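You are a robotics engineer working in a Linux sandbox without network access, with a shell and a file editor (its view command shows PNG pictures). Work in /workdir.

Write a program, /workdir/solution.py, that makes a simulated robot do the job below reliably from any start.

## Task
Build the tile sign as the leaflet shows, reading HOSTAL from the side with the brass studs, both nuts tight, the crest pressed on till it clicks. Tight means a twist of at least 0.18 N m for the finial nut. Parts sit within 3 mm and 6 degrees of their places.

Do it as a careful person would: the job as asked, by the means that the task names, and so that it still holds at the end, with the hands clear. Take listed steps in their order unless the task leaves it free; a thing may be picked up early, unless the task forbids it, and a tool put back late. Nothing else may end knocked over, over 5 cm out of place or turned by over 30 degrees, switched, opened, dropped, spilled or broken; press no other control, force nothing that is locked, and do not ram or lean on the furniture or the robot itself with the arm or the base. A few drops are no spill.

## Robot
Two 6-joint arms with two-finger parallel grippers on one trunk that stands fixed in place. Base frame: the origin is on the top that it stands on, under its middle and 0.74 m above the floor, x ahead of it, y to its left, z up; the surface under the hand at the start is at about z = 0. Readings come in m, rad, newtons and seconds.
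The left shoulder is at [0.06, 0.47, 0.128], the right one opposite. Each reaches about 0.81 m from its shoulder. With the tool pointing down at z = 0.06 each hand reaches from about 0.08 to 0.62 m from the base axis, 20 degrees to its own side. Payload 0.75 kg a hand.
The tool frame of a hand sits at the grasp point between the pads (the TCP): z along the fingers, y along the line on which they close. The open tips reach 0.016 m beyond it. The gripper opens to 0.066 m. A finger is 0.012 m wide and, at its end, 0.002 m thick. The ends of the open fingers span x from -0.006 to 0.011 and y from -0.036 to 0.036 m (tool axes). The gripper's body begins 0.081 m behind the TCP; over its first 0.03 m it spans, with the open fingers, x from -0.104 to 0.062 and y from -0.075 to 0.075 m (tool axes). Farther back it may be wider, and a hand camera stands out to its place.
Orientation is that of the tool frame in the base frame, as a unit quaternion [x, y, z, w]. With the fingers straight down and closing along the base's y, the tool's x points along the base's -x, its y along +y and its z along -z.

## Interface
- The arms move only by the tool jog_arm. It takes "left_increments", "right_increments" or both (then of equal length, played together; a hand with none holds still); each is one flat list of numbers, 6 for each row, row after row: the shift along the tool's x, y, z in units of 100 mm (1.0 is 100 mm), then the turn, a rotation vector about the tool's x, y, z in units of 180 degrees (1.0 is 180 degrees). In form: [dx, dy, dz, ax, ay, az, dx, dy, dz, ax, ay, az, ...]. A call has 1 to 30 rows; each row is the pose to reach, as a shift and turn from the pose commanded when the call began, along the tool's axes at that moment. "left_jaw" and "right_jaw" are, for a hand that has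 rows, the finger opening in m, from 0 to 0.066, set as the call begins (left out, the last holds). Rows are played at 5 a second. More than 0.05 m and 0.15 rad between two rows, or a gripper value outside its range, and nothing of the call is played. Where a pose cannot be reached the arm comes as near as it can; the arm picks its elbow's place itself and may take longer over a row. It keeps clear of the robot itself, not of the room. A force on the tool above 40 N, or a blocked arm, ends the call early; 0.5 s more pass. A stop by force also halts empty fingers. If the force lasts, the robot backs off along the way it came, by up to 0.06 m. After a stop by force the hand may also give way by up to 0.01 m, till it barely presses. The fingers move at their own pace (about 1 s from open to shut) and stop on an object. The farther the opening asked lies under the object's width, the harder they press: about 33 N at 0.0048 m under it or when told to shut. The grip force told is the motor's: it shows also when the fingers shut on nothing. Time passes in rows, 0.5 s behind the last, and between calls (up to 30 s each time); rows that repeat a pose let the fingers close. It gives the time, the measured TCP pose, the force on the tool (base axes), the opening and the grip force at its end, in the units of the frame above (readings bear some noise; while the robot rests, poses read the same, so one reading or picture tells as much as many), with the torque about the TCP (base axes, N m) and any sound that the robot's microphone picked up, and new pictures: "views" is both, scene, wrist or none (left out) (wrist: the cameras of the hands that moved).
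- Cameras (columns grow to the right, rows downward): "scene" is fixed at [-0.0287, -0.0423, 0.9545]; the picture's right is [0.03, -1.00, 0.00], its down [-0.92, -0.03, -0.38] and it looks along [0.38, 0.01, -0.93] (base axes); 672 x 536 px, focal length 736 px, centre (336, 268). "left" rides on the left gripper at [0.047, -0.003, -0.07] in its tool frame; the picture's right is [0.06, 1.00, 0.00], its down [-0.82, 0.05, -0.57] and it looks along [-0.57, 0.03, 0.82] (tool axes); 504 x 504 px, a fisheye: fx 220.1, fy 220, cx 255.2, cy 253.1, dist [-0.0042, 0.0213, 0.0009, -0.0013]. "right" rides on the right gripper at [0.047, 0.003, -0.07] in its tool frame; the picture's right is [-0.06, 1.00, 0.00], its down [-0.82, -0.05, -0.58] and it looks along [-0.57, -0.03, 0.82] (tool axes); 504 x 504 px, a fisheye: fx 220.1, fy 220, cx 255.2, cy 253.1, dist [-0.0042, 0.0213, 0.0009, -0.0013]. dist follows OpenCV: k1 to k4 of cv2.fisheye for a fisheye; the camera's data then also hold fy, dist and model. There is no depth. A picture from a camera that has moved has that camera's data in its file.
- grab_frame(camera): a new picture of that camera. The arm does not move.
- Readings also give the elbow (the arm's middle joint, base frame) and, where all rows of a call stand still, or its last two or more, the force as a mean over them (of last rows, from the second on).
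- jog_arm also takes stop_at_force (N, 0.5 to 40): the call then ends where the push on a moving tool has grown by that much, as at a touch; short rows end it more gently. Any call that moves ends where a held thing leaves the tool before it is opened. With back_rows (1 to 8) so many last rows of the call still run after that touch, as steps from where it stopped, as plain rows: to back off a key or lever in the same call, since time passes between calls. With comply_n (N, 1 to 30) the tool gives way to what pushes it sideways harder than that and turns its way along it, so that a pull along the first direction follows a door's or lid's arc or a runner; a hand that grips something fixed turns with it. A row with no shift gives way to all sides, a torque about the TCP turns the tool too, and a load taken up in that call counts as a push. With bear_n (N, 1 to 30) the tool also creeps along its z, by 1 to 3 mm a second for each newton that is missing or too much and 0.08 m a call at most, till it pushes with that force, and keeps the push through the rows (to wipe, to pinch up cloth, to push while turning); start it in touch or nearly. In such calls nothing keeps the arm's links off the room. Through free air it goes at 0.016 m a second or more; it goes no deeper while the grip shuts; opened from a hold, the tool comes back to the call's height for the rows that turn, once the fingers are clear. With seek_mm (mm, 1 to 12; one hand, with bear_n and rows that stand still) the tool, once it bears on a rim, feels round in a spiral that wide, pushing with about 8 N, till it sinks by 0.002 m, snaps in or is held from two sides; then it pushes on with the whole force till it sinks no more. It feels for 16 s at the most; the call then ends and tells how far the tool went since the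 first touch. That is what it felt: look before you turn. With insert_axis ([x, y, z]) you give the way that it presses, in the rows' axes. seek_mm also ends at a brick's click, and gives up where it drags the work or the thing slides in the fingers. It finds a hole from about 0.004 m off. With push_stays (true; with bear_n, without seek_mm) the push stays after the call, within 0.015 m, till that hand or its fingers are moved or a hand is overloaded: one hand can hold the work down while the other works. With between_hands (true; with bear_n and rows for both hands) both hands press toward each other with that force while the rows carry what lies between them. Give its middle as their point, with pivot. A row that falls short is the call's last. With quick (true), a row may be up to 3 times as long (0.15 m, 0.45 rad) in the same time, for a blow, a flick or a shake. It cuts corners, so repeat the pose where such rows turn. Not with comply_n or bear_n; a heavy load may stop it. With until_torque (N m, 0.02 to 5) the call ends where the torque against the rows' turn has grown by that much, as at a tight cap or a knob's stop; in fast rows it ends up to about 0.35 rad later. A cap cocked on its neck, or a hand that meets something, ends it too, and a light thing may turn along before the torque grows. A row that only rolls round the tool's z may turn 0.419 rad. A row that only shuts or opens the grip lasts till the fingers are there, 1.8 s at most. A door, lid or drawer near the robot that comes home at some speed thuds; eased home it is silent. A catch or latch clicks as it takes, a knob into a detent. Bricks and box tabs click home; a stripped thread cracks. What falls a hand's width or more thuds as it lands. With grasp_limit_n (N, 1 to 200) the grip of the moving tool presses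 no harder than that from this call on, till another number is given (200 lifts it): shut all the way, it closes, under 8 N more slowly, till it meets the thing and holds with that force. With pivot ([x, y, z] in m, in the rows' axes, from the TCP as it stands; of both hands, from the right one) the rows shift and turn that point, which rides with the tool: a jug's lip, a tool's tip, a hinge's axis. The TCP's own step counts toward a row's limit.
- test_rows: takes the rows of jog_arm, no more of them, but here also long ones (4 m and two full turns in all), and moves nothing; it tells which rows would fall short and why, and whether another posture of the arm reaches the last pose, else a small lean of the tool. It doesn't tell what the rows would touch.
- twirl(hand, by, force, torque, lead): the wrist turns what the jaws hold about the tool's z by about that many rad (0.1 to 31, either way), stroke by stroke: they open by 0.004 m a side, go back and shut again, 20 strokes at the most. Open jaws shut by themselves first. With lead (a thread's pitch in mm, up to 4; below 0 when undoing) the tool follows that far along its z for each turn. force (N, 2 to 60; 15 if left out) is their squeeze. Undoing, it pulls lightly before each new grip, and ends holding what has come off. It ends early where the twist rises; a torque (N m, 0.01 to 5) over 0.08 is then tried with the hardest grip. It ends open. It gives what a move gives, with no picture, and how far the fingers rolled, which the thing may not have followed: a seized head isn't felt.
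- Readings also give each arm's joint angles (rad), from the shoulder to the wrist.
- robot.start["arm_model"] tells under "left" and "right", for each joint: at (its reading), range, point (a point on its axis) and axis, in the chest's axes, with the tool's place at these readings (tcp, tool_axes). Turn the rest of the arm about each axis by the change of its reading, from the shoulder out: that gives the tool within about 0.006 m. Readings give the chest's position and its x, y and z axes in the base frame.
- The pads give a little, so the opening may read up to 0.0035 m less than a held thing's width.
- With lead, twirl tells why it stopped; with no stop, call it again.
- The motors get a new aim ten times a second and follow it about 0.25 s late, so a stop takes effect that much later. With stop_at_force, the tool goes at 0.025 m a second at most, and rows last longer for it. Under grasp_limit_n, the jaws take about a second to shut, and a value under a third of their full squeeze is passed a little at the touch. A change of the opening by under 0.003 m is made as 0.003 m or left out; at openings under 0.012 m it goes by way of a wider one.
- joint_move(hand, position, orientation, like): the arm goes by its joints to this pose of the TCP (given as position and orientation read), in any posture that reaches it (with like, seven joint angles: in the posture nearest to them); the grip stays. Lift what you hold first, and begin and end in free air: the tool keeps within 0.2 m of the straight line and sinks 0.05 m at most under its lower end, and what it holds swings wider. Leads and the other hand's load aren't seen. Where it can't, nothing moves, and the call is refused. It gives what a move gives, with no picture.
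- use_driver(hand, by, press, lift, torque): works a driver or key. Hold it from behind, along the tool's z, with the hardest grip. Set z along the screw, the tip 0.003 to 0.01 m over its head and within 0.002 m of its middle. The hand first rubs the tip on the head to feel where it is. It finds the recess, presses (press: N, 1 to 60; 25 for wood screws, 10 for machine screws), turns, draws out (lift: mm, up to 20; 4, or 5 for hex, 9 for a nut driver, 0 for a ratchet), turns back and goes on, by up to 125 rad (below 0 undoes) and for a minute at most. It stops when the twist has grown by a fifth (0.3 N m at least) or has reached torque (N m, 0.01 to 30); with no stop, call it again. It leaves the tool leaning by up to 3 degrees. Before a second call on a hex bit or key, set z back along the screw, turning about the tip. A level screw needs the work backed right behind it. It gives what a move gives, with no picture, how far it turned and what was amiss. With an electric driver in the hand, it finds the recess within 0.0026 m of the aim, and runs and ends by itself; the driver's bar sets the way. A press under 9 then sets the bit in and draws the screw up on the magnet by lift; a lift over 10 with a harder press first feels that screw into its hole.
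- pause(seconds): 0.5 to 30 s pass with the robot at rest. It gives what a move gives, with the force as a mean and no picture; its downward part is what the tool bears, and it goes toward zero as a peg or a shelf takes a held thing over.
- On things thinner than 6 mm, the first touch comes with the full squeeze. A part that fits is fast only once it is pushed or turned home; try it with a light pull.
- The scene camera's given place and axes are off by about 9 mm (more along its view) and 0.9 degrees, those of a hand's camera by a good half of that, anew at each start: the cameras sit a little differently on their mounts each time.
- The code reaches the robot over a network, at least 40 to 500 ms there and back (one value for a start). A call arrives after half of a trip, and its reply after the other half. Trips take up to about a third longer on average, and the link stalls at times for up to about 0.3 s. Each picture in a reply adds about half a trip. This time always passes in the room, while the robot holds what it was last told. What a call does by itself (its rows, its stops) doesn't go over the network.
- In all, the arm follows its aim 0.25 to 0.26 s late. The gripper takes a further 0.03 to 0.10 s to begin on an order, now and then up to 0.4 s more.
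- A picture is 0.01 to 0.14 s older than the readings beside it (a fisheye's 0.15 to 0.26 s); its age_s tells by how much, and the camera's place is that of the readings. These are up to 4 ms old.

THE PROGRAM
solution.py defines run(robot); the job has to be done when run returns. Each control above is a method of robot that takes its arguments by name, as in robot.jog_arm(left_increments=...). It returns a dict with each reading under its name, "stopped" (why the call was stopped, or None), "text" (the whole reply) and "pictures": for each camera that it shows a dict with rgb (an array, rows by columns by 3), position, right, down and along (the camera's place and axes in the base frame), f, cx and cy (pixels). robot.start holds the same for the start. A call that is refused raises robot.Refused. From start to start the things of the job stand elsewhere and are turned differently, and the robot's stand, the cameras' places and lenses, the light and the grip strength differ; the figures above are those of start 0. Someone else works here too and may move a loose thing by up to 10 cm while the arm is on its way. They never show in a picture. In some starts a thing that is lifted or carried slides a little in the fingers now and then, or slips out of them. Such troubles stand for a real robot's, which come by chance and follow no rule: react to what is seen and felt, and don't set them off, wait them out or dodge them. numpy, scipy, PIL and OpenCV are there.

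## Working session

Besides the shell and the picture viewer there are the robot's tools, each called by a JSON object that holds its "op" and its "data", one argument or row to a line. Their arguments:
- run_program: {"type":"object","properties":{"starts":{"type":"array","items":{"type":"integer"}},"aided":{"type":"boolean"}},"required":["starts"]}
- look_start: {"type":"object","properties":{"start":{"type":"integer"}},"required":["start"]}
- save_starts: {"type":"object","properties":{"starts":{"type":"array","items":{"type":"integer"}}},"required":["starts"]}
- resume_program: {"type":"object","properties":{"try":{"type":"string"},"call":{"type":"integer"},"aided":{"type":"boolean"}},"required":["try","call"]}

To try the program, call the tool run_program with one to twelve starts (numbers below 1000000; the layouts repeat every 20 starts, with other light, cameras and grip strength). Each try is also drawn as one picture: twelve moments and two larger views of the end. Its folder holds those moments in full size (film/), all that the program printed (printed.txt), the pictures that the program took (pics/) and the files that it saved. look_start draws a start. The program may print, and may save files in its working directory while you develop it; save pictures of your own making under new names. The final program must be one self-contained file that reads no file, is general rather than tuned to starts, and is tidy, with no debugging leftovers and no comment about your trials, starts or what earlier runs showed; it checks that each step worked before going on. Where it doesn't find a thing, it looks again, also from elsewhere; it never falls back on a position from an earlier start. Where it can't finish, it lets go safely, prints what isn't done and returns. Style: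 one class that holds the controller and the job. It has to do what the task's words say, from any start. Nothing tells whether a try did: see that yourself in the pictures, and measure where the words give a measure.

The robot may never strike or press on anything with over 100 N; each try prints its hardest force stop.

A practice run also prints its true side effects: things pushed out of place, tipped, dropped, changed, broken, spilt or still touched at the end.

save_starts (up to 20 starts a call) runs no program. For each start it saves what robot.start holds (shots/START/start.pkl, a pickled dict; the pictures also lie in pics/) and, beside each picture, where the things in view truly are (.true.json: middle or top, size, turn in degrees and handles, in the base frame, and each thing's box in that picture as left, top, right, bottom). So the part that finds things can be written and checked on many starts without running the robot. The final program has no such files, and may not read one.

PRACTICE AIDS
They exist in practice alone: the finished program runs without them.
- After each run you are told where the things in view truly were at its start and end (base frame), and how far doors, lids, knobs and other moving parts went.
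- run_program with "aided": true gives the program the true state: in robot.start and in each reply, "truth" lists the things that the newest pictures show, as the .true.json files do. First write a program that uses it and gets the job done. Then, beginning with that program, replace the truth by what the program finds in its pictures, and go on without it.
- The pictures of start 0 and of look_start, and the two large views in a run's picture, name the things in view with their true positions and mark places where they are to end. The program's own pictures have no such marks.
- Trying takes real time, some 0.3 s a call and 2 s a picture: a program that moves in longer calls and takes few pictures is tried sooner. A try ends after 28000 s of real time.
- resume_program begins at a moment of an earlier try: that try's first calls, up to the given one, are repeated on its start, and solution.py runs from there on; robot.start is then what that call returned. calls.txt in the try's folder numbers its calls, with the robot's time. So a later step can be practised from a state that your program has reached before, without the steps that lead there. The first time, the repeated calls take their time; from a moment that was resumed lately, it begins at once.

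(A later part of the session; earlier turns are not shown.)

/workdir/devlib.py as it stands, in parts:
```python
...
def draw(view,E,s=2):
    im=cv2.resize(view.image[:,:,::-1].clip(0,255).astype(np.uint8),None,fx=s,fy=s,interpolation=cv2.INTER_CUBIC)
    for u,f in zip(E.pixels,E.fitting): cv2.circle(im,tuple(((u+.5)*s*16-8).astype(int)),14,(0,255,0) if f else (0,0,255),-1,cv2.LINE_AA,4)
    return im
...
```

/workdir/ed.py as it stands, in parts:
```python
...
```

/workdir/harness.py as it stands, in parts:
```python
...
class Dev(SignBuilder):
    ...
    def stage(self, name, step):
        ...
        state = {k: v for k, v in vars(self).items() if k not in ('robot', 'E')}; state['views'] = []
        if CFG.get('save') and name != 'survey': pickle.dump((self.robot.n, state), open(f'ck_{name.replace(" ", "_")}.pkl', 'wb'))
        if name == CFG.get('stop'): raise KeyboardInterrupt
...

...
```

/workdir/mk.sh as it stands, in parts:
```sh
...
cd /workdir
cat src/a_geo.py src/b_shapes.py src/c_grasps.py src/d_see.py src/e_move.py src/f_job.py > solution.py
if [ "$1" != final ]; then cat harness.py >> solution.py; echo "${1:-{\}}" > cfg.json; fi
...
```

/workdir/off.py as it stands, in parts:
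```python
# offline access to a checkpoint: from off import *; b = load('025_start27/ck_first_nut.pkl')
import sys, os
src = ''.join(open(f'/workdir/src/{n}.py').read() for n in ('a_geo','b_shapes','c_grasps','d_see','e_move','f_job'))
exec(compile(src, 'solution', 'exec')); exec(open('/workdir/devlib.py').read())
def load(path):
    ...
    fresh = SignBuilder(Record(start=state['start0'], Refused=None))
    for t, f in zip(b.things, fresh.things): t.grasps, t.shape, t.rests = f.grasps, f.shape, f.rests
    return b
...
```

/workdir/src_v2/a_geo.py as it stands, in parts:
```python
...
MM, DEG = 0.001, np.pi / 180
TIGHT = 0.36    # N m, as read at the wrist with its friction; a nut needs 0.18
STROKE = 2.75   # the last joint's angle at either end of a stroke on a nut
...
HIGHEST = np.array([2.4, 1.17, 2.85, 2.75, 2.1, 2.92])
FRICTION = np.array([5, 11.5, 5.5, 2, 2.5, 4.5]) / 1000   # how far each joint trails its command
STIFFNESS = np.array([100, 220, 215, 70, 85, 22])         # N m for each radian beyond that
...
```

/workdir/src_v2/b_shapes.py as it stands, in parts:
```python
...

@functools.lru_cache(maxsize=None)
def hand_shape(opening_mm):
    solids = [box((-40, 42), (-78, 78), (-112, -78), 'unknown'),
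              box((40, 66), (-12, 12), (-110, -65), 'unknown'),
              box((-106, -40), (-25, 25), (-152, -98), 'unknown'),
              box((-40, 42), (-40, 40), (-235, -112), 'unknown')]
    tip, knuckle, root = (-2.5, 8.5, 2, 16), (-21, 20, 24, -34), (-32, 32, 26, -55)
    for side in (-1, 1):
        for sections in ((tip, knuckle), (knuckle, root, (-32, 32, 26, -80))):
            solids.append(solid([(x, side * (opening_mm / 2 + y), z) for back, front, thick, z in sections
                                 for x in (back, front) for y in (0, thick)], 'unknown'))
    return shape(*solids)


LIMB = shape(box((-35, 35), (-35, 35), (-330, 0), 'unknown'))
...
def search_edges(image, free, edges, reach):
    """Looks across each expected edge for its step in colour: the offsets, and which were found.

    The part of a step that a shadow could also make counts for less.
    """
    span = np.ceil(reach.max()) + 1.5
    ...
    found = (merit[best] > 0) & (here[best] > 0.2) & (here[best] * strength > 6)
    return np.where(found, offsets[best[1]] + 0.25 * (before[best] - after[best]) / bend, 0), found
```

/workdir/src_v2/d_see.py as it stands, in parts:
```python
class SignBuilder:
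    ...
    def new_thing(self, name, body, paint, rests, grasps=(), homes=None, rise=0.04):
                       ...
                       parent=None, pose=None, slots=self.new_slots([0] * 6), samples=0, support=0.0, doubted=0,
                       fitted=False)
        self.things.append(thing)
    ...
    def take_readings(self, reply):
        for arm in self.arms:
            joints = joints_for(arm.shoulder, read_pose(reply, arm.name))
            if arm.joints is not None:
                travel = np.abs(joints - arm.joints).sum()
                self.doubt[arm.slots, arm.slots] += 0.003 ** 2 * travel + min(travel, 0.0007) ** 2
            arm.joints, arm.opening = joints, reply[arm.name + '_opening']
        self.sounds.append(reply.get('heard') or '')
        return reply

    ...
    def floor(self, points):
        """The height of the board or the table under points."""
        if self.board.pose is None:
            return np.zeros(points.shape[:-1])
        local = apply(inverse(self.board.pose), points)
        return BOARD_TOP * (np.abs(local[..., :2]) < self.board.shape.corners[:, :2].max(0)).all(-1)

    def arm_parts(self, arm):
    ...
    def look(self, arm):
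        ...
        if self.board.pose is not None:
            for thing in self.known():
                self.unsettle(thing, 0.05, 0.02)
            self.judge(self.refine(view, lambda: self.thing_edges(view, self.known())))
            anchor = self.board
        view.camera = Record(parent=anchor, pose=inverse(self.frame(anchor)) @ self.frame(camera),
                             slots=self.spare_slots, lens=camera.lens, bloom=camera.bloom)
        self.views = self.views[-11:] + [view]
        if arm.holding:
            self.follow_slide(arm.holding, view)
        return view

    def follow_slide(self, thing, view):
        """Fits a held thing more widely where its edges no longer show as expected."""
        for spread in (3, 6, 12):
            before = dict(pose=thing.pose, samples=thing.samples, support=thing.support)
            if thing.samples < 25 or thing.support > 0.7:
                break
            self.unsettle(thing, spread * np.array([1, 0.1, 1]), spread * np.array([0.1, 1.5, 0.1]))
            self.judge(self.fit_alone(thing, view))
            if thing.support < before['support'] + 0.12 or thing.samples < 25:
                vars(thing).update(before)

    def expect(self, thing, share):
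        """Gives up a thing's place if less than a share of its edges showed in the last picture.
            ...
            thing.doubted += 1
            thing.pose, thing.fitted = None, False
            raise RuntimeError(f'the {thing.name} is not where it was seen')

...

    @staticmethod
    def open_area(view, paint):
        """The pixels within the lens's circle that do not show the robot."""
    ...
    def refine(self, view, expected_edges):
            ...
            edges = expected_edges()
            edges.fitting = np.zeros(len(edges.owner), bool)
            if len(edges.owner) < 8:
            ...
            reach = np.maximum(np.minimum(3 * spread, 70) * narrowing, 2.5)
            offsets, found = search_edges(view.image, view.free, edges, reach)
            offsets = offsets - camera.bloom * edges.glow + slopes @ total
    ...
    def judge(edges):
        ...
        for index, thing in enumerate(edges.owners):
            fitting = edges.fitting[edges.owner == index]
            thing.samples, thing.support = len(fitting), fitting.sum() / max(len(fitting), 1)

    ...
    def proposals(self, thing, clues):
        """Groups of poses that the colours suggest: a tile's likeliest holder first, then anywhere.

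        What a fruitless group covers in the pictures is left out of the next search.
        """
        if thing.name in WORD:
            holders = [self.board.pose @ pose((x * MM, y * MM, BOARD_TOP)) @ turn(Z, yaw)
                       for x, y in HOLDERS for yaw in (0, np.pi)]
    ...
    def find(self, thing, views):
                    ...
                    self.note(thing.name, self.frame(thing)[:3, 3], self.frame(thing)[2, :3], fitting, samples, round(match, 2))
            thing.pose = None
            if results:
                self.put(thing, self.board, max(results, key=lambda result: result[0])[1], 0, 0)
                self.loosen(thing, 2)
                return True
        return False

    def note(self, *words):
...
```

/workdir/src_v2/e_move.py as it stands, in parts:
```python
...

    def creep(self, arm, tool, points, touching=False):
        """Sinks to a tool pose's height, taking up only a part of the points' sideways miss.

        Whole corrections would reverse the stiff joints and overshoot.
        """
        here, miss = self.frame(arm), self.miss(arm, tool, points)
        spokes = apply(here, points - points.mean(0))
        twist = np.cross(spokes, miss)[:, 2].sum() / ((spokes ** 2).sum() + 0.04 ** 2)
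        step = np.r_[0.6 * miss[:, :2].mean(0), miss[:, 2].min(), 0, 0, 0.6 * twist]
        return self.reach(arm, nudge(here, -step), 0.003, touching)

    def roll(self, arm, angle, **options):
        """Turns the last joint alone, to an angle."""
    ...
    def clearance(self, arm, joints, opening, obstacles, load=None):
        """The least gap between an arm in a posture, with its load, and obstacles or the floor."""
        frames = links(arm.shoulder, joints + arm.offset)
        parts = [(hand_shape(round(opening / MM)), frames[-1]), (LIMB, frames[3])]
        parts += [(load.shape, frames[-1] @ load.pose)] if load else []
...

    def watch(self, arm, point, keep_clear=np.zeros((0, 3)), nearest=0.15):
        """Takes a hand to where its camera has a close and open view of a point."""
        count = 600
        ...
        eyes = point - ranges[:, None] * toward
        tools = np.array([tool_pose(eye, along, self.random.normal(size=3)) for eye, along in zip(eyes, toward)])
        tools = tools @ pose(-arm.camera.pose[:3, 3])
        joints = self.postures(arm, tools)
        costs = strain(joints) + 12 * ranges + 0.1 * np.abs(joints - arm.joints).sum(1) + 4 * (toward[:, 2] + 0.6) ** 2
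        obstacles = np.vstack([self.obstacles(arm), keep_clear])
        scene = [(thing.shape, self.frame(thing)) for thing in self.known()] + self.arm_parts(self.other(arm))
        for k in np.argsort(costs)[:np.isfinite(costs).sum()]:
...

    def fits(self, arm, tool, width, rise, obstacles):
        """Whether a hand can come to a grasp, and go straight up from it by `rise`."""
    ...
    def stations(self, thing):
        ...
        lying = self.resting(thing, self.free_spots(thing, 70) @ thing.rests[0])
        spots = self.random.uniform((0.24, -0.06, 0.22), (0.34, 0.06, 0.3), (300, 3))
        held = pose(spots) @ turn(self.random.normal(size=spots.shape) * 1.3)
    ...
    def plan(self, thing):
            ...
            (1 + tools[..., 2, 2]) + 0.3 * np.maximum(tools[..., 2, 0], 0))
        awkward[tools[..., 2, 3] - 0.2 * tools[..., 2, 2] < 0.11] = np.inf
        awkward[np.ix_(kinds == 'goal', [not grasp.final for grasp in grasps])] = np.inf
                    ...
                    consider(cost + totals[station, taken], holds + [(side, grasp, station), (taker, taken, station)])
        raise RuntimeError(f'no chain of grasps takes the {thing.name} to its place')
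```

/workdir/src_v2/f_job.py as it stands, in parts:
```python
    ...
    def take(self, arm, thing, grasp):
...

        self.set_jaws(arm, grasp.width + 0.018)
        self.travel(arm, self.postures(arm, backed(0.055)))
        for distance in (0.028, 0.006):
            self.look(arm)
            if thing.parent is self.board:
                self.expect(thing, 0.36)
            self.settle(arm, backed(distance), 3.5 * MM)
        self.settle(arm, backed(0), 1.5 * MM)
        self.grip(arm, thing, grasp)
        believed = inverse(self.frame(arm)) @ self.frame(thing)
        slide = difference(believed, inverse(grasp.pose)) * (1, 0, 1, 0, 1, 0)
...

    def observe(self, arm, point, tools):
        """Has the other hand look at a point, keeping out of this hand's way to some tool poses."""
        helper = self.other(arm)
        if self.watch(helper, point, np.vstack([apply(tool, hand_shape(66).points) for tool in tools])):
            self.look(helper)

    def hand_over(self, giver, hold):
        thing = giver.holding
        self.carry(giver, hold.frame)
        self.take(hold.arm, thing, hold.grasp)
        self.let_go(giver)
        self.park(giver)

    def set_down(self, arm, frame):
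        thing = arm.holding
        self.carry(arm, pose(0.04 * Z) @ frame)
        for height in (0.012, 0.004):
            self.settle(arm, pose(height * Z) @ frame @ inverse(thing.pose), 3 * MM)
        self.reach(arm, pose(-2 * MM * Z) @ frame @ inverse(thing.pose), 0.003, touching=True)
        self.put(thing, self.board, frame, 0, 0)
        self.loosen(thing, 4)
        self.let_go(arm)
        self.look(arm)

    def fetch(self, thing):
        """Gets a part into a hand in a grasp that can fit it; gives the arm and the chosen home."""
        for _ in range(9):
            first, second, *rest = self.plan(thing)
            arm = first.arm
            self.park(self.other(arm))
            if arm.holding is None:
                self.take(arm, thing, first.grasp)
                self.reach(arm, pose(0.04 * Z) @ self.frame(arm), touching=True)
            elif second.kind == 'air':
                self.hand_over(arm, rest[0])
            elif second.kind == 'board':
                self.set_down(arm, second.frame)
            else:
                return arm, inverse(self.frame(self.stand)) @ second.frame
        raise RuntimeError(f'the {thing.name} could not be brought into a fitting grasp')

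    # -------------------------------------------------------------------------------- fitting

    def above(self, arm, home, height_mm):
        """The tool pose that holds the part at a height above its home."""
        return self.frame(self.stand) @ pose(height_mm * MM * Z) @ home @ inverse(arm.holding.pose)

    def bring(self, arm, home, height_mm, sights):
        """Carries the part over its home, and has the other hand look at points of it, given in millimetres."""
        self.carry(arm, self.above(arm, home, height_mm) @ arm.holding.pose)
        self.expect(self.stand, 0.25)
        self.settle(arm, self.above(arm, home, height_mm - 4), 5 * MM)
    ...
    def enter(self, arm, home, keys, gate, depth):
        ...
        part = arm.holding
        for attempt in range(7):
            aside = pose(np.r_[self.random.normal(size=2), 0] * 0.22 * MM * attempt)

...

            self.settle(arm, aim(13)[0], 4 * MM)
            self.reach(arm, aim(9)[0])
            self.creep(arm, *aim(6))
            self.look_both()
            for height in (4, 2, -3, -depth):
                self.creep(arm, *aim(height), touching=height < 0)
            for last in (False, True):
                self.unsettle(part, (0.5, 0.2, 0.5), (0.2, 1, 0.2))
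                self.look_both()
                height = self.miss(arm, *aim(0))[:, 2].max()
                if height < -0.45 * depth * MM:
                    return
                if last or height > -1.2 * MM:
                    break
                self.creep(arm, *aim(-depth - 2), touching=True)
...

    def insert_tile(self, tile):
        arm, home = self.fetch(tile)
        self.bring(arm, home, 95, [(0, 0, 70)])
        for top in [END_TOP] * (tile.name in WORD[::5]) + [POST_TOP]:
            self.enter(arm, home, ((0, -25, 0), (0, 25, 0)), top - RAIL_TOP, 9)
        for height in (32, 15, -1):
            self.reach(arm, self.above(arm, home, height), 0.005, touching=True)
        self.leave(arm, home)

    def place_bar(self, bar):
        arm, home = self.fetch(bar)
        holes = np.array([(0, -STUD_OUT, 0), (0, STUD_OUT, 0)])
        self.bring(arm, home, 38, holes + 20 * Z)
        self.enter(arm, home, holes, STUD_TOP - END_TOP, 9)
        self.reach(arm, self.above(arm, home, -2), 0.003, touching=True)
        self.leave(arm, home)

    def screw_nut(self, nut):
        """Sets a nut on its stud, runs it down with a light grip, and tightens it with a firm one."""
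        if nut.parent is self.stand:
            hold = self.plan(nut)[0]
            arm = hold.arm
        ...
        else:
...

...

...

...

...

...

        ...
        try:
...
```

View /workdir/v/a.jpg

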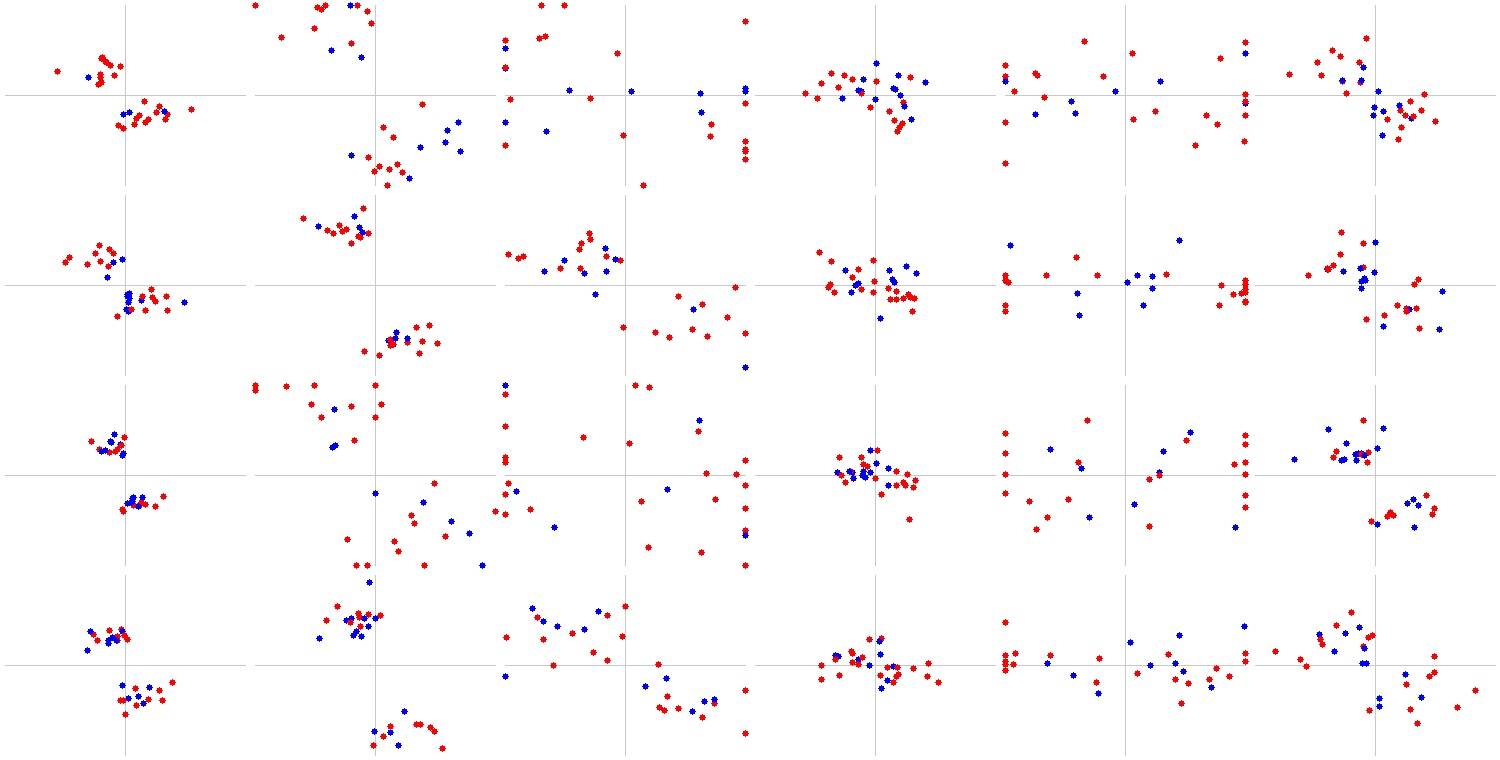

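```bash
cd /workdir; python - <<'E'
from ed import *
# ---- shapes
between('b_shapes.py','@functools.lru_cache(maxsize=None)\ndef hand_shape','\n\nLIMB =','''@functools.lru_cache(maxsize=None)
def hand_shape(opening_mm):
    """The gripper's body, and its fingers if an opening is given."""
    solids = [box((-40, 42), (-78, 78), (-112, -78), 'unknown'),
              box((40, 66), (-12, 12), (-110, -65), 'unknown'),
              box((-106, -40), (-25, 25), (-152, -98), 'unknown'),
              box((-40, 42), (-40, 40), (-235, -112), 'unknown')]
    tip, knuckle, root = (-2.5, 8.5, 2, 16), (-21, 20, 24, -34), (-32, 32, 26, -55)
    for side in (-1, 1) if opening_mm is not None else ():
        for sections in ((tip, knuckle), (knuckle, root, (-32, 32, 26, -80))):
            solids.append(solid([(x, side * (opening_mm / 2 + y), z) for back, front, thick, z in sections
                                 for x in (back, front) for y in (0, thick)], 'unknown'))
    return shape(*solids)
''')
sub('b_shapes.py','''    """Looks across each expected edge for its step in colour: the offsets, and which were found.

    The part of a step that a shadow could also make counts for less.
    """''','''    """Looks across each expected edge for its step in colour; what a shadow could also make counts for less.

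    Gives the offsets, which were found, and where a step of any colour lies right on the edge.
    """''')
sub('b_shapes.py','''    return np.where(found, offsets[best[1]] + 0.25 * (before[best] - after[best]) / bend, 0), found''',
'''    contrast = np.linalg.norm(colours[:, 5:-1] - colours[:, 1:-5], axis=2) * (np.abs(offsets) < 2.8)
    visible = (contrast.max(1) > 20) & (np.abs(offsets[contrast.argmax(1)]) < 1.3)
    return np.where(found, offsets[best[1]] + 0.25 * (before[best] - after[best]) / bend, 0), found, visible''')
sub('a_geo.py','FRICTION = np.array([5, 11.5, 5.5, 2, 2.5, 4.5])','FRICTION = np.array([5, 11.5, 6, 1.5, 1.5, 4.5])')
# ---- seeing
sub('d_see.py','''        if self.board.pose is None:
            return np.zeros(points.shape[:-1])
        local = apply(inverse(self.board.pose), points)
        return BOARD_TOP * (np.abs(local[..., :2]) < self.board.shape.corners[:, :2].max(0)).all(-1)''','''        if self.board.pose is None:
            return np.zeros(points.shape[:-1])
        local = apply(inverse(self.board.pose), points)
        on_board = (np.abs(local[..., :2]) < self.board.shape.corners[:, :2].max(0)).all(-1)
        return (points - local)[..., 2] + BOARD_TOP * on_board''')
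between('d_see.py','''        if arm.holding:
            self.follow_slide''','    def expect(','''        for thing in self.known():
            if thing is self.stand or thing.parent in self.arms:
                self.track(thing, view)
        return view

    def track(self, thing, view):
        """Fits a thing more widely where its edges no longer show as expected: it may have slid."""
        for spread in (3, 6, 12):
            if thing.samples < 25 or thing.support > 0.7:
                break
            wanted, doubt = max(thing.support + 0.15, 0.6), self.doubt.copy()
            beliefs = [(item, dict(vars(item))) for item in (*self.things, *self.arms, *(a.camera for a in self.arms))]
            if thing.parent is self.board:
                self.loosen(thing, spread)
            else:
                self.unsettle(thing, spread * np.array([1, 0.1, 1]), spread * np.array([0.1, 1.5, 0.1]))
            self.judge(self.fit_alone(thing, view))
            if thing.support < wanted or thing.samples < 25:
                self.doubt = doubt
                for item, belief in beliefs:
                    vars(item).update(belief)

''')
sub('d_see.py','thing.parent in self.arms','hasattr(thing.parent, "shoulder")'.replace('"',"'"))
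sub('d_see.py','''            thing.pose, thing.fitted = None, False
            raise RuntimeError(f'the {thing.name} is not where''','''            thing.pose = None
            raise RuntimeError(f'the {thing.name} is not where''')
sub('d_see.py','''            edges.fitting = np.zeros(len(edges.owner), bool)''','''            edges.fitting = edges.visible = np.zeros(len(edges.owner), bool)''')
sub('d_see.py','offsets, found = search_edges','offsets, found, edges.visible = search_edges')
sub('d_see.py','''            fitting = edges.fitting[edges.owner == index]
            thing.samples, thing.support = len(fitting), fitting.sum() / max(len(fitting), 1)''','''            showing = (edges.fitting | edges.visible)[edges.owner == index]
            thing.samples, thing.support = len(showing), showing.sum() / max(len(showing), 1)''')
sub('d_see.py','''        """Groups of poses that the colours suggest: a tile's likeliest holder first, then anywhere.
''','''        """Groups of poses that the colours suggest: a part's home, a tile's likeliest holder, then anywhere.
''')
sub('d_see.py','''        if thing.name in WORD:
            holders =''','''        if thing.brought:
            yield self.frame(self.stand) @ pose(np.outer((0, 5 * MM), Z)) @ thing.homes[0]
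        if thing.name in WORD:
            holders =''')
sub('d_see.py','''                       fitted=False)''','''                       brought=False, fitted=False)''')
sub('d_see.py','''        if thing.brought:''','''        if thing.brought and self.stand.pose is not None:''')
sub('d_see.py','''                self.put(thing, self.board, max(results, key=lambda result: result[0])[1], 0, 0)
                self.loosen(thing, 2)
                return True
        return False
''','''                frame = max(results, key=lambda result: result[0])[1]
                self.put(thing, self.stand if self.engaged(thing, frame) else self.board, frame, 0, 0)
                self.loosen(thing, 2)
                return True
        return False

    def nearest_home(self, part, frame):
        """The home, in the stand's frame, that is turned most like a pose."""
        turned = (inverse(self.frame(self.stand)) @ frame)[:3, :3]
        return max(part.homes, key=lambda home: (home[:3, :3] * turned).sum())

    def engaged(self, part, frame):
        """Whether a part in this pose sits in its home, or straight over it on its way in."""
        if not part.brought or self.stand.pose is None:
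            return False
        home = self.frame(self.stand) @ self.nearest_home(part, frame)
        apart = difference(frame, home)
        return np.linalg.norm(apart[:2]) < 4 * MM and -4 * MM < apart[2] < part.rise / 2 and (
            frame[:3, 2] @ home[:3, 2] > 0.98 and (part.paint == 'brass' or abs(apart[5]) < 0.2))
''')
# ---- moving
between('e_move.py','    def creep(','    def roll(','''    def creep(self, arm, tool, points, touching=False):
        """Sinks to a tool pose's height, taking up only a part of the points' other misses.

        Whole corrections would reverse the stiff joints and overshoot.
        """
        here, miss = self.frame(arm), self.miss(arm, tool, points)
        spokes = apply(here, points) - apply(here, points.mean(0))
        twist = np.cross(spokes, miss).sum(0) / ((spokes ** 2).sum() + 0.04 ** 2)
        sink = miss[:, 2].mean() if touching else miss[:, 2].min()
        return self.reach(arm, nudge(here, -np.r_[0.6 * miss[:, :2].mean(0), sink, 0.6 * twist]), 0.003, touching)

''')
sub('e_move.py','''        """The least gap between an arm in a posture, with its load, and obstacles or the floor."""
        frames = links(arm.shoulder, joints + arm.offset)
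        parts = [(hand_shape(round(opening / MM)), frames[-1]), (LIMB, frames[3])]''','''        """The least gap between an arm in a posture, with its load, and obstacles or the floor."""
        frames = links(arm.shoulder, joints + arm.offset)
        parts = [(hand_shape(opening and round(opening / MM)), frames[-1]), (LIMB, frames[3])]''')
sub('e_move.py','''    def watch(self, arm, point, keep_clear=np.zeros((0, 3)), nearest=0.15):
        """Takes a hand to where its camera has a close and open view of a point."""''','''    def watch(self, arm, point, keep_clear=np.zeros((0, 3)), nearest=0.15, along=np.zeros(3)):
        """Takes a hand to where its camera has a close and open view of a point, rather along some line."""''')
sub('e_move.py','''        costs = strain(joints) + 12 * ranges + 0.1 * np.abs(joints - arm.joints).sum(1) + 4 * (toward[:, 2] + 0.6) ** 2
''','''        costs = strain(joints) + 12 * ranges + 0.1 * np.abs(joints - arm.joints).sum(1)
        costs += 4 * (toward[:, 2] + 0.6) ** 2 - 3 * np.minimum(np.abs(toward @ along), 0.6)
''')
sub('e_move.py','''tool_pose(eye, along, self.random.normal(size=3)) for eye, along in zip(eyes, toward)''','''tool_pose(eye, line, self.random.normal(size=3)) for eye, line in zip(eyes, toward)''')
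between('e_move.py','    def fits(','    @staticmethod\n    def share','''    def hindrance(self, arm, tool, width, rise, obstacles):
        """How cramped a hand is that comes to a grasp and goes straight up by `rise`; infinite if it cannot."""
        tools = np.r_[tool @ pose(np.outer((0, -0.02, -0.055), Z)), pose(np.outer((0.5, 1), rise * Z)) @ tool]
        joints = self.postures(arm, tools)
        room = np.minimum(joints - LOWEST, HIGHEST - joints).min()
        if room < -0.04 or np.ptp(joints, axis=0).max() > 1 or not all(
                self.clearance(arm, each, min(width + 0.018, 0.066), obstacles) > 0 for each in joints):
            return np.inf
        body = min(self.clearance(arm, each, None, obstacles) for each in joints)
        return 5 * max(1 - room / 0.2, 0) ** 2 + 8 * max(1 - body / 0.02, 0) ** 2

''')
between('e_move.py','''        awkward[tools[..., 2, 3] - 0.2''','''        raise RuntimeError(f'no chain''','''        lowest = (tools[..., 2, :3] @ hand_shape(None).corners.T).min(-1) + tools[..., 2, 3]
        awkward[lowest < np.where(kinds == 'air', 0.16, 0)[:, None]] = np.inf
        awkward[tools[..., 2, 3] - 0.2 * tools[..., 2, 2] < 0.11] = np.inf
        awkward[np.ix_(kinds == 'goal', [not grasp.final for grasp in grasps])] = np.inf
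        costs = [strain(self.postures(arm, tools)) + awkward for arm in self.arms]
        facing = poses[:, :3, 2] @ poses[:, :3, 2].T
        crowding = np.where(facing < 0.1, 3 + 3 * (1 + facing) ** 2, np.inf)

        @functools.lru_cache(maxsize=None)
        def cramped(side, grasp, station):
            return self.hindrance(self.arms[side], tools[station, grasp], grasps[grasp].width,
                                  dict(goal=thing.rise, air=0).get(kinds[station], 0.04), obstacles)

        endings = {}
        for side, grasp in np.ndindex(2, len(grasps)):
            options = sorted((costs[side][k, grasp], k) for k in np.flatnonzero(kinds == 'goal'))
            endings[side, grasp] = min(((cost + cramped(side, grasp, k), k) for cost, k in options[:2]
                                        if cost < np.inf), default=(np.inf, 0))
        queue, visited = [], set()

        def consider(cost, holds, checked=False):
            if cost < np.inf:
                rest = 0 if kinds[holds[-1][2]] == 'goal' else min(endings[holds[-1][:2]][0], 5)
                heapq.heappush(queue, (cost + rest, cost, holds, checked))

        for side, grasp in [(self.arms.index(holder), len(grasps) - 1)] if holder else endings:
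            consider(0 if holder else costs[side][0, grasp], [(side, grasp, 0)], holder is not None)
        while queue:
            _, cost, holds, checked = heapq.heappop(queue)
            side, grasp, station = holds[-1]
            if kinds[station] == 'goal':
                return [Record(arm=self.arms[side], grasp=grasps[grasp], frame=frames[station], kind=kinds[station])
                        for side, grasp, station in holds]
            if (side, grasp) in visited:
                continue
            if not checked:
                if kinds[station] != 'air' or self.share(grasps[holds[-2][1]], grasps[grasp]):
                    consider(cost + sum(cramped(*hold) for hold in holds[-2:]), holds, True)
                continue
            visited.add((side, grasp))
            ending, goal = endings[side, grasp]
            consider(cost + ending, holds + [(side, grasp, goal)])
            for taker in (0, 1):
                changing = np.select([kinds[:, None] == 'board', (kinds[:, None] == 'air') & (taker != side)],
                                     [3, crowding[grasp]], np.inf)
                totals = costs[side][:, grasp, None] + costs[taker] + changing
                for taken, station in enumerate(totals.argmin(0)[:len(thing.grasps)]):
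                    consider(cost + totals[station, taken], holds + [(side, grasp, station), (taker, taken, station)])
''')
# ---- job
sub('f_job.py','''        self.set_jaws(arm, grasp.width + 0.018)
        self.travel(arm, self.postures(arm, backed(0.055)))
        for distance in (0.028, 0.006):
            self.look(arm)
            if thing.parent is self.board:
                self.expect(thing, 0.36)
            self.settle(arm, backed(distance), 3.5 * MM)''','''        self.set_jaws(arm, grasp.width + 0.018)
        self.travel(arm, self.postures(arm, backed(0.055)))
        for distance in (0.028, 0.006):
            view = self.look(arm)
            if thing.parent is self.board:
                self.track(thing, view)
                self.expect(thing, 0.4)
            if self.clearance(arm, self.postures(arm, backed(0)), None, self.obstacles(without=thing)) <= 0:
                raise RuntimeError(f'there is no room to take the {thing.name} this way')
            self.settle(arm, backed(distance), 3.5 * MM)''')
between('f_job.py','    def observe(','    def set_down(','''    def observe(self, arm, point, tools):
        """Has the other hand look at a point, across the plane in which this hand's load may slide.

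        It keeps out of this hand's way to some tool poses.
        """
        helper, way = self.other(arm), np.vstack([apply(tool, hand_shape(66).points) for tool in tools])
        if self.watch(helper, point, way, along=self.frame(arm)[:3, 1]):
            self.look(helper)

    def hand_over(self, giver, hold):
        """Passes a thing to the other hand, unless it turns out to have slid too far for that."""
        thing = giver.holding
        self.carry(giver, hold.frame)
        self.observe(giver, apply(self.frame(thing), thing.shape.centres[0]), [self.frame(giver)])
        if self.share(Record(pose=inverse(thing.pose), width=giver.grasp.width), hold.grasp):
            if np.abs(apply(self.frame(thing), thing.shape.corners) - apply(hold.frame, thing.shape.corners)).max() > 0.01:
                self.carry(giver, hold.frame)
            self.take(hold.arm, thing, hold.grasp)
            self.let_go(giver)
            self.park(giver)

''')
between('f_job.py','    def fetch(','    # -------------------------------------------------------------------------------- fitting','''    def fetch(self, thing):
        """Gets a part into a hand in a grasp that can fit it.

        Gives the arm, the chosen home, and whether the part is engaged there already.
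        """
        for _ in range(10):
            first, second, *rest = self.plan(thing)
            arm = first.arm
            self.park(self.other(arm))
            if thing.parent is self.stand:
                self.take(arm, thing, first.grasp)
                return arm, self.nearest_home(thing, self.frame(thing)), True
            if arm.holding is None:
                self.take(arm, thing, first.grasp)
                self.reach(arm, pose(0.04 * Z) @ self.frame(arm), touching=True)
            elif second.kind == 'air':
                self.hand_over(arm, rest[0])
            elif second.kind == 'board':
                self.set_down(arm, second.frame)
            else:
                return arm, inverse(self.frame(self.stand)) @ second.frame, False
        raise RuntimeError(f'the {thing.name} could not be brought into a fitting grasp')

''')
sub('f_job.py','''        self.carry(arm, self.above(arm, home, height_mm) @ arm.holding.pose)
''','''        arm.holding.brought = True
        self.carry(arm, self.above(arm, home, height_mm) @ arm.holding.pose)
''')
between('f_job.py','''            self.settle(arm, aim(13)[0], 4 * MM)''','''            for last in (False, True):''','''            self.settle(arm, aim(13)[0], 4 * MM)
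            for approach in range(6):
                self.reach(arm, aim(9)[0])
                self.creep(arm, *aim(6))
                if not approach:
                    self.look_both()
                for height in (4, 2):
                    self.creep(arm, *aim(height))
                if np.abs(self.miss(arm, *aim(2))[:, :2]).max() < (0.8 + 0.15 * approach) * MM:
                    break
            for height in (-3, -depth):
                self.creep(arm, *aim(height), touching=True)
            self.unsettle(self.stand, (0.2, 0.2, 0), (0, 0, 0.05))
''')
between('f_job.py','    def insert_tile(','    def press_crest(','''    def insert_tile(self, tile):
        arm, home, engaged = self.fetch(tile)
        if not engaged:
            self.bring(arm, home, 95, [(0, 0, 70)])
            for top in [END_TOP] * (tile.name in WORD[::5]) + [POST_TOP]:
                self.enter(arm, home, ((0, -25, 0), (0, 25, 0)), top - RAIL_TOP, 9)
            for height in (32, 15):
                self.reach(arm, self.above(arm, home, height), 0.005, touching=True)
        self.reach(arm, self.above(arm, home, -1), 0.005, touching=True)
        self.leave(arm, home)

    def place_bar(self, bar):
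        arm, home, engaged = self.fetch(bar)
        if not engaged:
            holes = np.array([(0, -STUD_OUT, 0), (0, STUD_OUT, 0)])
            self.bring(arm, home, 38, holes + 20 * Z)
            self.enter(arm, home, holes, STUD_TOP - END_TOP, 9)
        self.reach(arm, self.above(arm, home, -2), 0.003, touching=True)
        self.leave(arm, home)

    def assign_studs(self, nut, other):
        """Gives each nut the stud that lies more on its side."""
        seats = sorted(pose(np.array([(0, end * STUD_OUT, END_TOP + BAR_THICK) for end in (-1, 1)]) * MM),
                       key=lambda seat: (self.frame(self.stand) @ seat)[1, 3],
                       reverse=self.frame(nut)[1, 3] > self.frame(self.stand if other.pose is None else other)[1, 3])
        nut.homes, other.homes = (seat @ turn(Z, np.arange(12) * 30 * DEG) for seat in seats)

    def screw_nut(self, nut):
        """Sets a nut on its stud, runs it down with a light grip, and tightens it with a firm one."""
        if nut.homes is None:
            self.assign_studs(nut, self.nuts[nut is self.nuts[0]])
        arm, home, engaged = self.fetch(nut)
        if not engaged:
            self.bring(arm, home, 35, [(0, 0, 15)])
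            self.enter(arm, home, ((0, 0, 0),), STUD_TOP - END_TOP - BAR_THICK, 5.5)
            self.park(self.other(arm))
        seat = self.frame(self.stand) @ nut.homes[0]
        self.put(nut, self.stand, seat @ pose((inverse(seat) @ self.frame(nut))[2, 3] * Z), 0.3, 0.3)
        arm.holding, snug, enough = None, False, TIGHT
        for _ in range(18):
            if snug:
                twist = self.tighten(arm)
                if twist > enough:
                    nut.fitted = True
                    return self.let_go(arm)
                snug, enough = twist > 0.15, max(enough - 0.03, 0.26)
            else:
                snug = self.roll(arm, STROKE, until_torque=0.12)['stopped'] is not None
            self.regrip(arm, nut, snug)
        raise RuntimeError(f'the {nut.name} did not come tight')

    def regrip(self, arm, nut, firmly):
        """Opens, turns back, and takes the nut anew: lightly on the tool's axis, or firmly mid-pad."""
        def tool(aside):
            axis = self.frame(nut) @ arm.grasp.pose
            return tool_pose(axis[:3, 3], axis[:3, 2], self.frame(arm)[:3, 1]) @ pose(-aside * X)

        self.set_jaws(arm, arm.grasp.width + 0.016)
        if np.linalg.norm(self.miss(arm, tool(0), 0.012 * Z)[:2]) > 7 * MM:
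            raise RuntimeError(f'the fingers slid off the {nut.name}')
        self.roll(arm, -STROKE)
        self.unsettle(nut, (0, 0, 1.2), 0)
        self.look(arm)
        self.settle(arm, tool(2.5 * MM * firmly), (1.2 if firmly else 2.5) * MM)
        self.grip(arm, nut, arm.grasp, 200 if firmly else 18)

    def tighten(self, arm):
        """Turns on in small steps, until the twist is ample or the fingers wander; gives the twist reached.

        The twist rises and falls as the fingers ride over the nut's facets, so its peak is what counts.
        """
        start, twists = self.frame(arm), [0, 0]
        while len(twists) < 20 and sorted(twists)[-2] <= TIGHT and (
                np.linalg.norm(self.miss(arm, start, 0.012 * Z)[:2]) < 4.5 * MM):
            twists.append(self.roll(arm, arm.aim[5] + 0.04)[arm.name + '_wrist_torque'][2])
        return sorted(twists)[-2]

''')
sub('a_geo.py','TIGHT = 0.36','TIGHT = 0.335')
sub('f_job.py','''        arm, home = self.fetch(crest)
        keys = np.array(((0, -10, -STEM_END), (0, 10, -STEM_END)))
        self.bring(arm, home, 35, [(0, 0, -25)])
        self.enter(arm, home, keys, TENON_TOP - BAR_THICK, 7)
''','''        arm, home, engaged = self.fetch(crest)
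        keys = np.array(((0, -10, -STEM_END), (0, 10, -STEM_END)))
        if not engaged:
            self.bring(arm, home, 35, [(0, 0, -25)])
            self.enter(arm, home, keys, TENON_TOP - BAR_THICK, 7)
''')
between('f_job.py','''                if part.samples >= 25 and part.support > 0.5 and error''','    # -------------------------------------------------------------------------------- the job','''                if part.samples >= 25 and part.support > 0.5:
                    part.fitted = error < 3 * MM
                    if part.fitted:
                        return
        part.pose = None
        raise RuntimeError(f'the {part.name} does not sit in its place')

''')
sub('f_job.py','''        for arm in self.arms:
            if not arm.holding:
                self.set_jaws(arm, 0.066)

    def install''','''        for arm in self.arms:
            if not arm.holding:
                self.set_jaws(arm, 0.066)
        for thing in self.known():
            if thing.parent is self.board:
                self.loosen(thing, 2)

    def install''')
sub('f_job.py','''        for attempt in range(7):
            try:''','''        for attempt in range(9):
            try:''')
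sub('f_job.py','''                if not part.fitted:
                    fit(part)''','''                part.fitted = part.fitted and part.parent is self.stand
                if not part.fitted:
                    fit(part)''')
between('f_job.py','''    def assign_studs(self):''','    def put_away(','')
sub('f_job.py','''if self.fits(arm, frame @ inverse(thing.pose), arm.grasp.width, 0.04, obstacles):''','''if self.hindrance(arm, frame @ inverse(thing.pose), arm.grasp.width, 0.04, obstacles) < 5:''')
sub('f_job.py','''            self.stage('survey', lambda: (self.find_board(), self.survey([self.stand])))
''','''            self.stage('board', self.find_board)
            with contextlib.suppress(RuntimeError):
                self.stage('survey', lambda: self.survey(self.things))
''')
sub('f_job.py','''            self.stage('studs', self.assign_studs)
''','')
sub('/workdir/harness.py',"name != 'survey'","name not in ('survey', 'board')")
sub('/workdir/harness.py',"t.grasps, t.shape, t.rests = f.grasps, f.shape, f.rests","t.grasps, t.shape, t.rests, t.brought = f.grasps, f.shape, f.rests, getattr(t, 'brought', False)\n        if 'board' not in b.passed: b.passed.append('board')")
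sub('/workdir/off.py',"t.grasps, t.shape, t.rests = f.grasps, f.shape, f.rests","t.grasps, t.shape, t.rests, t.brought = f.grasps, f.shape, f.rests, getattr(t, 'brought', False)")
sub('/workdir/devlib.py',"for u,f in zip(E.pixels,E.fitting): cv2.circle(im,tuple(((u+.5)*s*16-8).astype(int)),14,(0,255,0) if f else (0,0,255)","for u,f,v in zip(E.pixels,E.fitting,E.visible): cv2.circle(im,tuple(((u+.5)*s*16-8).astype(int)),14,(0,255,0) if f else (255,200,0) if v else (0,0,255)")
E
cat > t26.py <<'E'
from off import *
for r,cks in (('025_start27',('first_nut','A','bar')),('025_start35',('S','crest')),('025_start38',('A',)),('025_start24',('first_nut',)),('025_start31',('H','crest'))):
    for ck in cks:
        b=load(f'{r}/ck_{ck}.pkl'); t=next(t for t in b.things if t.name==ck.replace('_',' '))
        for k in range(2):
            t0=time.time()
            try: s=brief(b.plan(t))
            except RuntimeError as e: s=str(e)
            print(r,ck,s,round(time.time()-t0,1))
E
python t26.py
```

```text
025_start27 first_nut l:start:30 l:board:30 r:board:0 r:goal:0 1.0
025_start27 first_nut l:start:30 l:board:30 r:board:0 r:goal:0 1.1
025_start27 A l:start:15 l:air:54 r:air:96 r:air:83 l:air:79 l:air:36 r:air:87 r:goal:30 5.2
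025_start27 A l:start:30 l:air:67 r:air:99 r:air:97 l:air:69 l:air:77 r:air:36 r:goal:15 4.4
025_start27 bar r:start:1 r:goal:0 0.8
025_start27 bar r:start:1 r:goal:0 0.8
025_start35 S r:start:29 r:goal:30 0.5
025_start35 S r:start:29 r:goal:30 0.5
025_start35 crest l:start:37 l:goal:45 0.6
025_start35 crest l:start:37 l:goal:45 0.6
025_start38 A l:start:15 l:air:54 r:air:96 r:air:66 l:air:83 l:air:60 r:air:47 r:goal:15 4.7
025_start38 A l:start:60 l:air:30 r:air:60 r:goal:30 3.0
025_start24 first_nut l:start:22 l:air:60 r:air:84 r:board:0 l:board:0 l:goal:0 0.9
025_start24 first_nut l:start:22 l:air:61 r:air:90 r:board:0 l:board:0 l:goal:0 1.2
025_start31 H l:start:75 l:air:42 r:air:54 r:goal:15 1.4
025_start31 H l:start:15 l:air:66 r:air:87 r:air:85 l:air:65 l:air:56 r:air:67 r:goal:45 5.3
025_start31 crest r:start:8 r:board:8 r:board:37 r:goal:60 0.7
025_start31 crest r:start:8 r:board:8 r:board:37 r:goal:60 0.6
```

```bash
cd /workdir; python - <<'E'
from ed import *
sub('e_move.py','8 * max(1 - body / 0.02, 0) ** 2','7 * max(1 - body / 0.013, 0) ** 2')
sub('e_move.py','3 + 3 * (1 + facing) ** 2','4 + 3 * (1 + facing) ** 2')
E
cat > t26.py <<'E'
from off import *
for r,cks in (('025_start27',('A',)),('025_start38',('A',)),('025_start31',('H','O','S','T','A','L'))):
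    for ck in cks:
        b=load(f'{r}/ck_{ck}.pkl'); t=next(t for t in b.things if t.name==ck.replace('_',' '))
        for k in range(2):
            t0=time.time(); P=b.plan(t); ob=b.obstacles(without=t); h=P[0]
            print(r,ck,brief(P),round(time.time()-t0,1),[round(b.hindrance(h.arm,h.frame@h.grasp.pose,h.grasp.width,.04 if h.kind!='goal' else .09,ob),1) for h in P], round(b.clearance(h.arm,b.postures(h.arm,h.frame@h.grasp.pose),None,ob),3))
E
python t26.py
```

```text
025_start27 A l:start:15 l:air:101 r:air:44 r:air:84 l:air:100 l:air:49 r:air:87 r:goal:30 5.3 [0, 0, 0, 0, 0, 0, 0, 0] 0.05
025_start27 A l:start:75 l:air:58 r:air:71 r:goal:30 3.7 [np.float64(5.1), 0, 0, 0] 0.002
025_start38 A l:start:15 l:air:54 r:air:81 r:air:76 l:air:72 l:air:58 r:air:73 r:goal:15 4.8 [0, 0, 0, 0, 0, 0, 0, 0] 0.05
025_start38 A l:start:60 l:air:30 r:air:60 r:goal:30 2.3 [0, inf, 0, 0] 0.026
025_start31 H l:start:75 l:air:42 r:air:54 r:goal:15 1.3 [0, 0, 0, np.float64(0.0)] 0.015
025_start31 H l:start:0 l:air:82 r:air:90 r:air:62 l:air:74 l:goal:60 4.6 [0, 0, 0, 0, 0, np.float64(4.3)] 0.05
025_start31 O r:start:1 r:goal:0 0.5 [0, 0] 0.024
025_start31 O r:start:1 r:goal:0 0.5 [0, 0] 0.024
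025_start31 S r:start:15 r:goal:15 0.5 [0, 0] 0.034
025_start31 S r:start:15 r:goal:15 0.5 [0, 0] 0.034
025_start31 T l:start:15 l:goal:15 0.4 [0, 0] 0.023
025_start31 T l:start:15 l:goal:15 0.4 [0, 0] 0.023
025_start31 A l:start:0 l:goal:0 0.4 [0, np.float64(0.0)] 0.024
025_start31 A l:start:0 l:goal:0 0.4 [0, np.float64(0.0)] 0.024
025_start31 L r:start:45 r:air:79 l:air:71 l:goal:75 1.5 [0, 0, 0, 0] 0.028
025_start31 L r:start:45 r:air:43 l:air:77 l:goal:75 1.5 [0, 0, 0, 0] 0.028
```

```bash
cd /workdir; python - <<'E'
from ed import *
sub('e_move.py','(0.24, -0.06, 0.22), (0.34, 0.06, 0.3), (300, 3)','(0.22, -0.1, 0.22), (0.34, 0.1, 0.32), (900, 3)')
E
python t26.py | cut -c1-120 | grep -E ' (A|H|L) '
```

```text
025_start27 A l:start:60 l:air:42 r:air:71 r:goal:45 3.7 [0, 0, 0, np.float64(4.0)] 0.025
025_start27 A l:start:60 l:air:36 r:air:77 r:goal:30 1.4 [0, 0, 0, 0] 0.025
025_start38 A l:start:30 l:air:58 r:air:105 r:air:60 l:air:89 l:air:49 r:air:87 r:goal:30 5.4 [0, 0, 0, 0, 0, np.float64
025_start38 A l:start:75 l:air:50 r:air:57 r:goal:30 4.2 [np.float64(4.8), 0, 0, 0] 0.002
025_start31 H l:start:0 l:air:98 r:air:55 r:air:91 l:air:62 l:goal:60 5.2 [0, 0, np.float64(0.7), 0, 0, np.float64(4.3)]
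025_start31 H l:start:75 l:air:41 r:air:60 r:goal:15 1.6 [0, 0, 0, np.float64(0.0)] 0.015
025_start31 A l:start:0 l:goal:0 0.6 [0, np.float64(0.0)] 0.024
025_start31 A l:start:0 l:goal:0 0.6 [0, np.float64(0.0)] 0.024
025_start31 L r:start:45 r:air:60 l:air:65 l:goal:75 1.8 [0, 0, 0, 0] 0.028
025_start31 L r:start:45 r:air:54 l:air:82 l:goal:75 1.8 [0, 0, 0, 0] 0.028
```

```bash
cd /workdir; python - <<'E'
from ed import *
sub('e_move.py','''                for taken, station in enumerate(totals.argmin(0)[:len(thing.grasps)]):
                    consider(cost + totals[station, taken], holds + [(side, grasp, station), (taker, taken, station)])
''','''                for taken in np.flatnonzero(totals.min(0)[:len(thing.grasps)] < np.inf):
                    for station in np.argpartition(totals[:, taken], 1)[:2] if 0 else np.argsort(totals[:, taken])[:4]:
                        consider(cost + totals[station, taken], holds + [(side, grasp, station), (taker, taken, station)])
'''.replace('np.argpartition(totals[:, taken], 1)[:2] if 0 else ',''))
sub('e_move.py','(900, 3)','(600, 3)')
E
sed -i 's/range(2)/range(3)/; s/(.H.,.O.,.S.,.T.,.A.,.L.)/("H",)/' t26.py; python t26.py | cut -c1-120; cat > t27.py <<'E'
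from off import *
b=load('025_start31/ck_H.pkl'); t=b.tiles[0]
import cProfile,pstats
cProfile.run('P=b.plan(t)','/tmp/p'); pstats.Stats('/tmp/p').sort_stats('cumtime').print_stats(8)
E
python t27.py | tail -14 | cut -c1-130
```

```text
025_start27 A l:start:60 l:air:44 r:air:53 r:goal:30 1.4 [0, 0, 0, 0] 0.025
025_start27 A l:start:75 l:air:43 r:air:73 r:goal:30 4.6 [np.float64(5.1), inf, 0, 0] 0.002
025_start27 A l:start:60 l:air:46 r:air:56 r:goal:30 1.3 [0, 0, 0, 0] 0.025
025_start38 A l:start:60 l:air:48 r:air:47 r:goal:30 1.4 [0, 0, 0, 0] 0.026
025_start38 A l:start:60 l:air:43 r:air:47 r:goal:30 1.4 [0, np.float64(1.1), 0, 0] 0.026
025_start38 A l:start:60 l:air:38 r:air:67 r:goal:45 3.6 [0, 0, 0, np.float64(4.0)] 0.026
025_start31 H l:start:75 l:air:48 r:air:48 r:goal:15 1.4 [0, 0, 0, np.float64(0.0)] 0.015
025_start31 H l:start:75 l:air:39 r:air:71 r:goal:15 1.4 [0, 0, 0, np.float64(0.0)] 0.015
025_start31 H l:start:75 l:air:25 r:air:71 r:goal:15 1.4 [0, 0, 0, np.float64(0.0)] 0.015
   Ordered by: cumulative time
   List reduced from 208 to 8 due to restriction <8>

   ncalls  tottime  percall  cumtime  percall filename:lineno(function)
        1    0.000    0.000    1.543    1.543 {built-in method builtins.exec}
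        1    0.005    0.005    1.543    1.543 <string>:1(<module>)
        1    0.045    0.045    1.538    1.538 solution:1171(plan)
      130    0.000    0.000    1.172    0.009 solution:1197(cramped)
      130    0.002    0.000    1.171    0.009 solution:1137(hindrance)
     1048    0.007    0.000    1.147    0.001 solution:1076(clearance)
     2132    0.247    0.000    0.917    0.000 solution:245(gap)
       81    0.000    0.000    0.748    0.009 {built-in method builtins.sum}
```

```bash
cd /workdir; ./mk.sh '{"save":1}'
```

```text
(no output)
```

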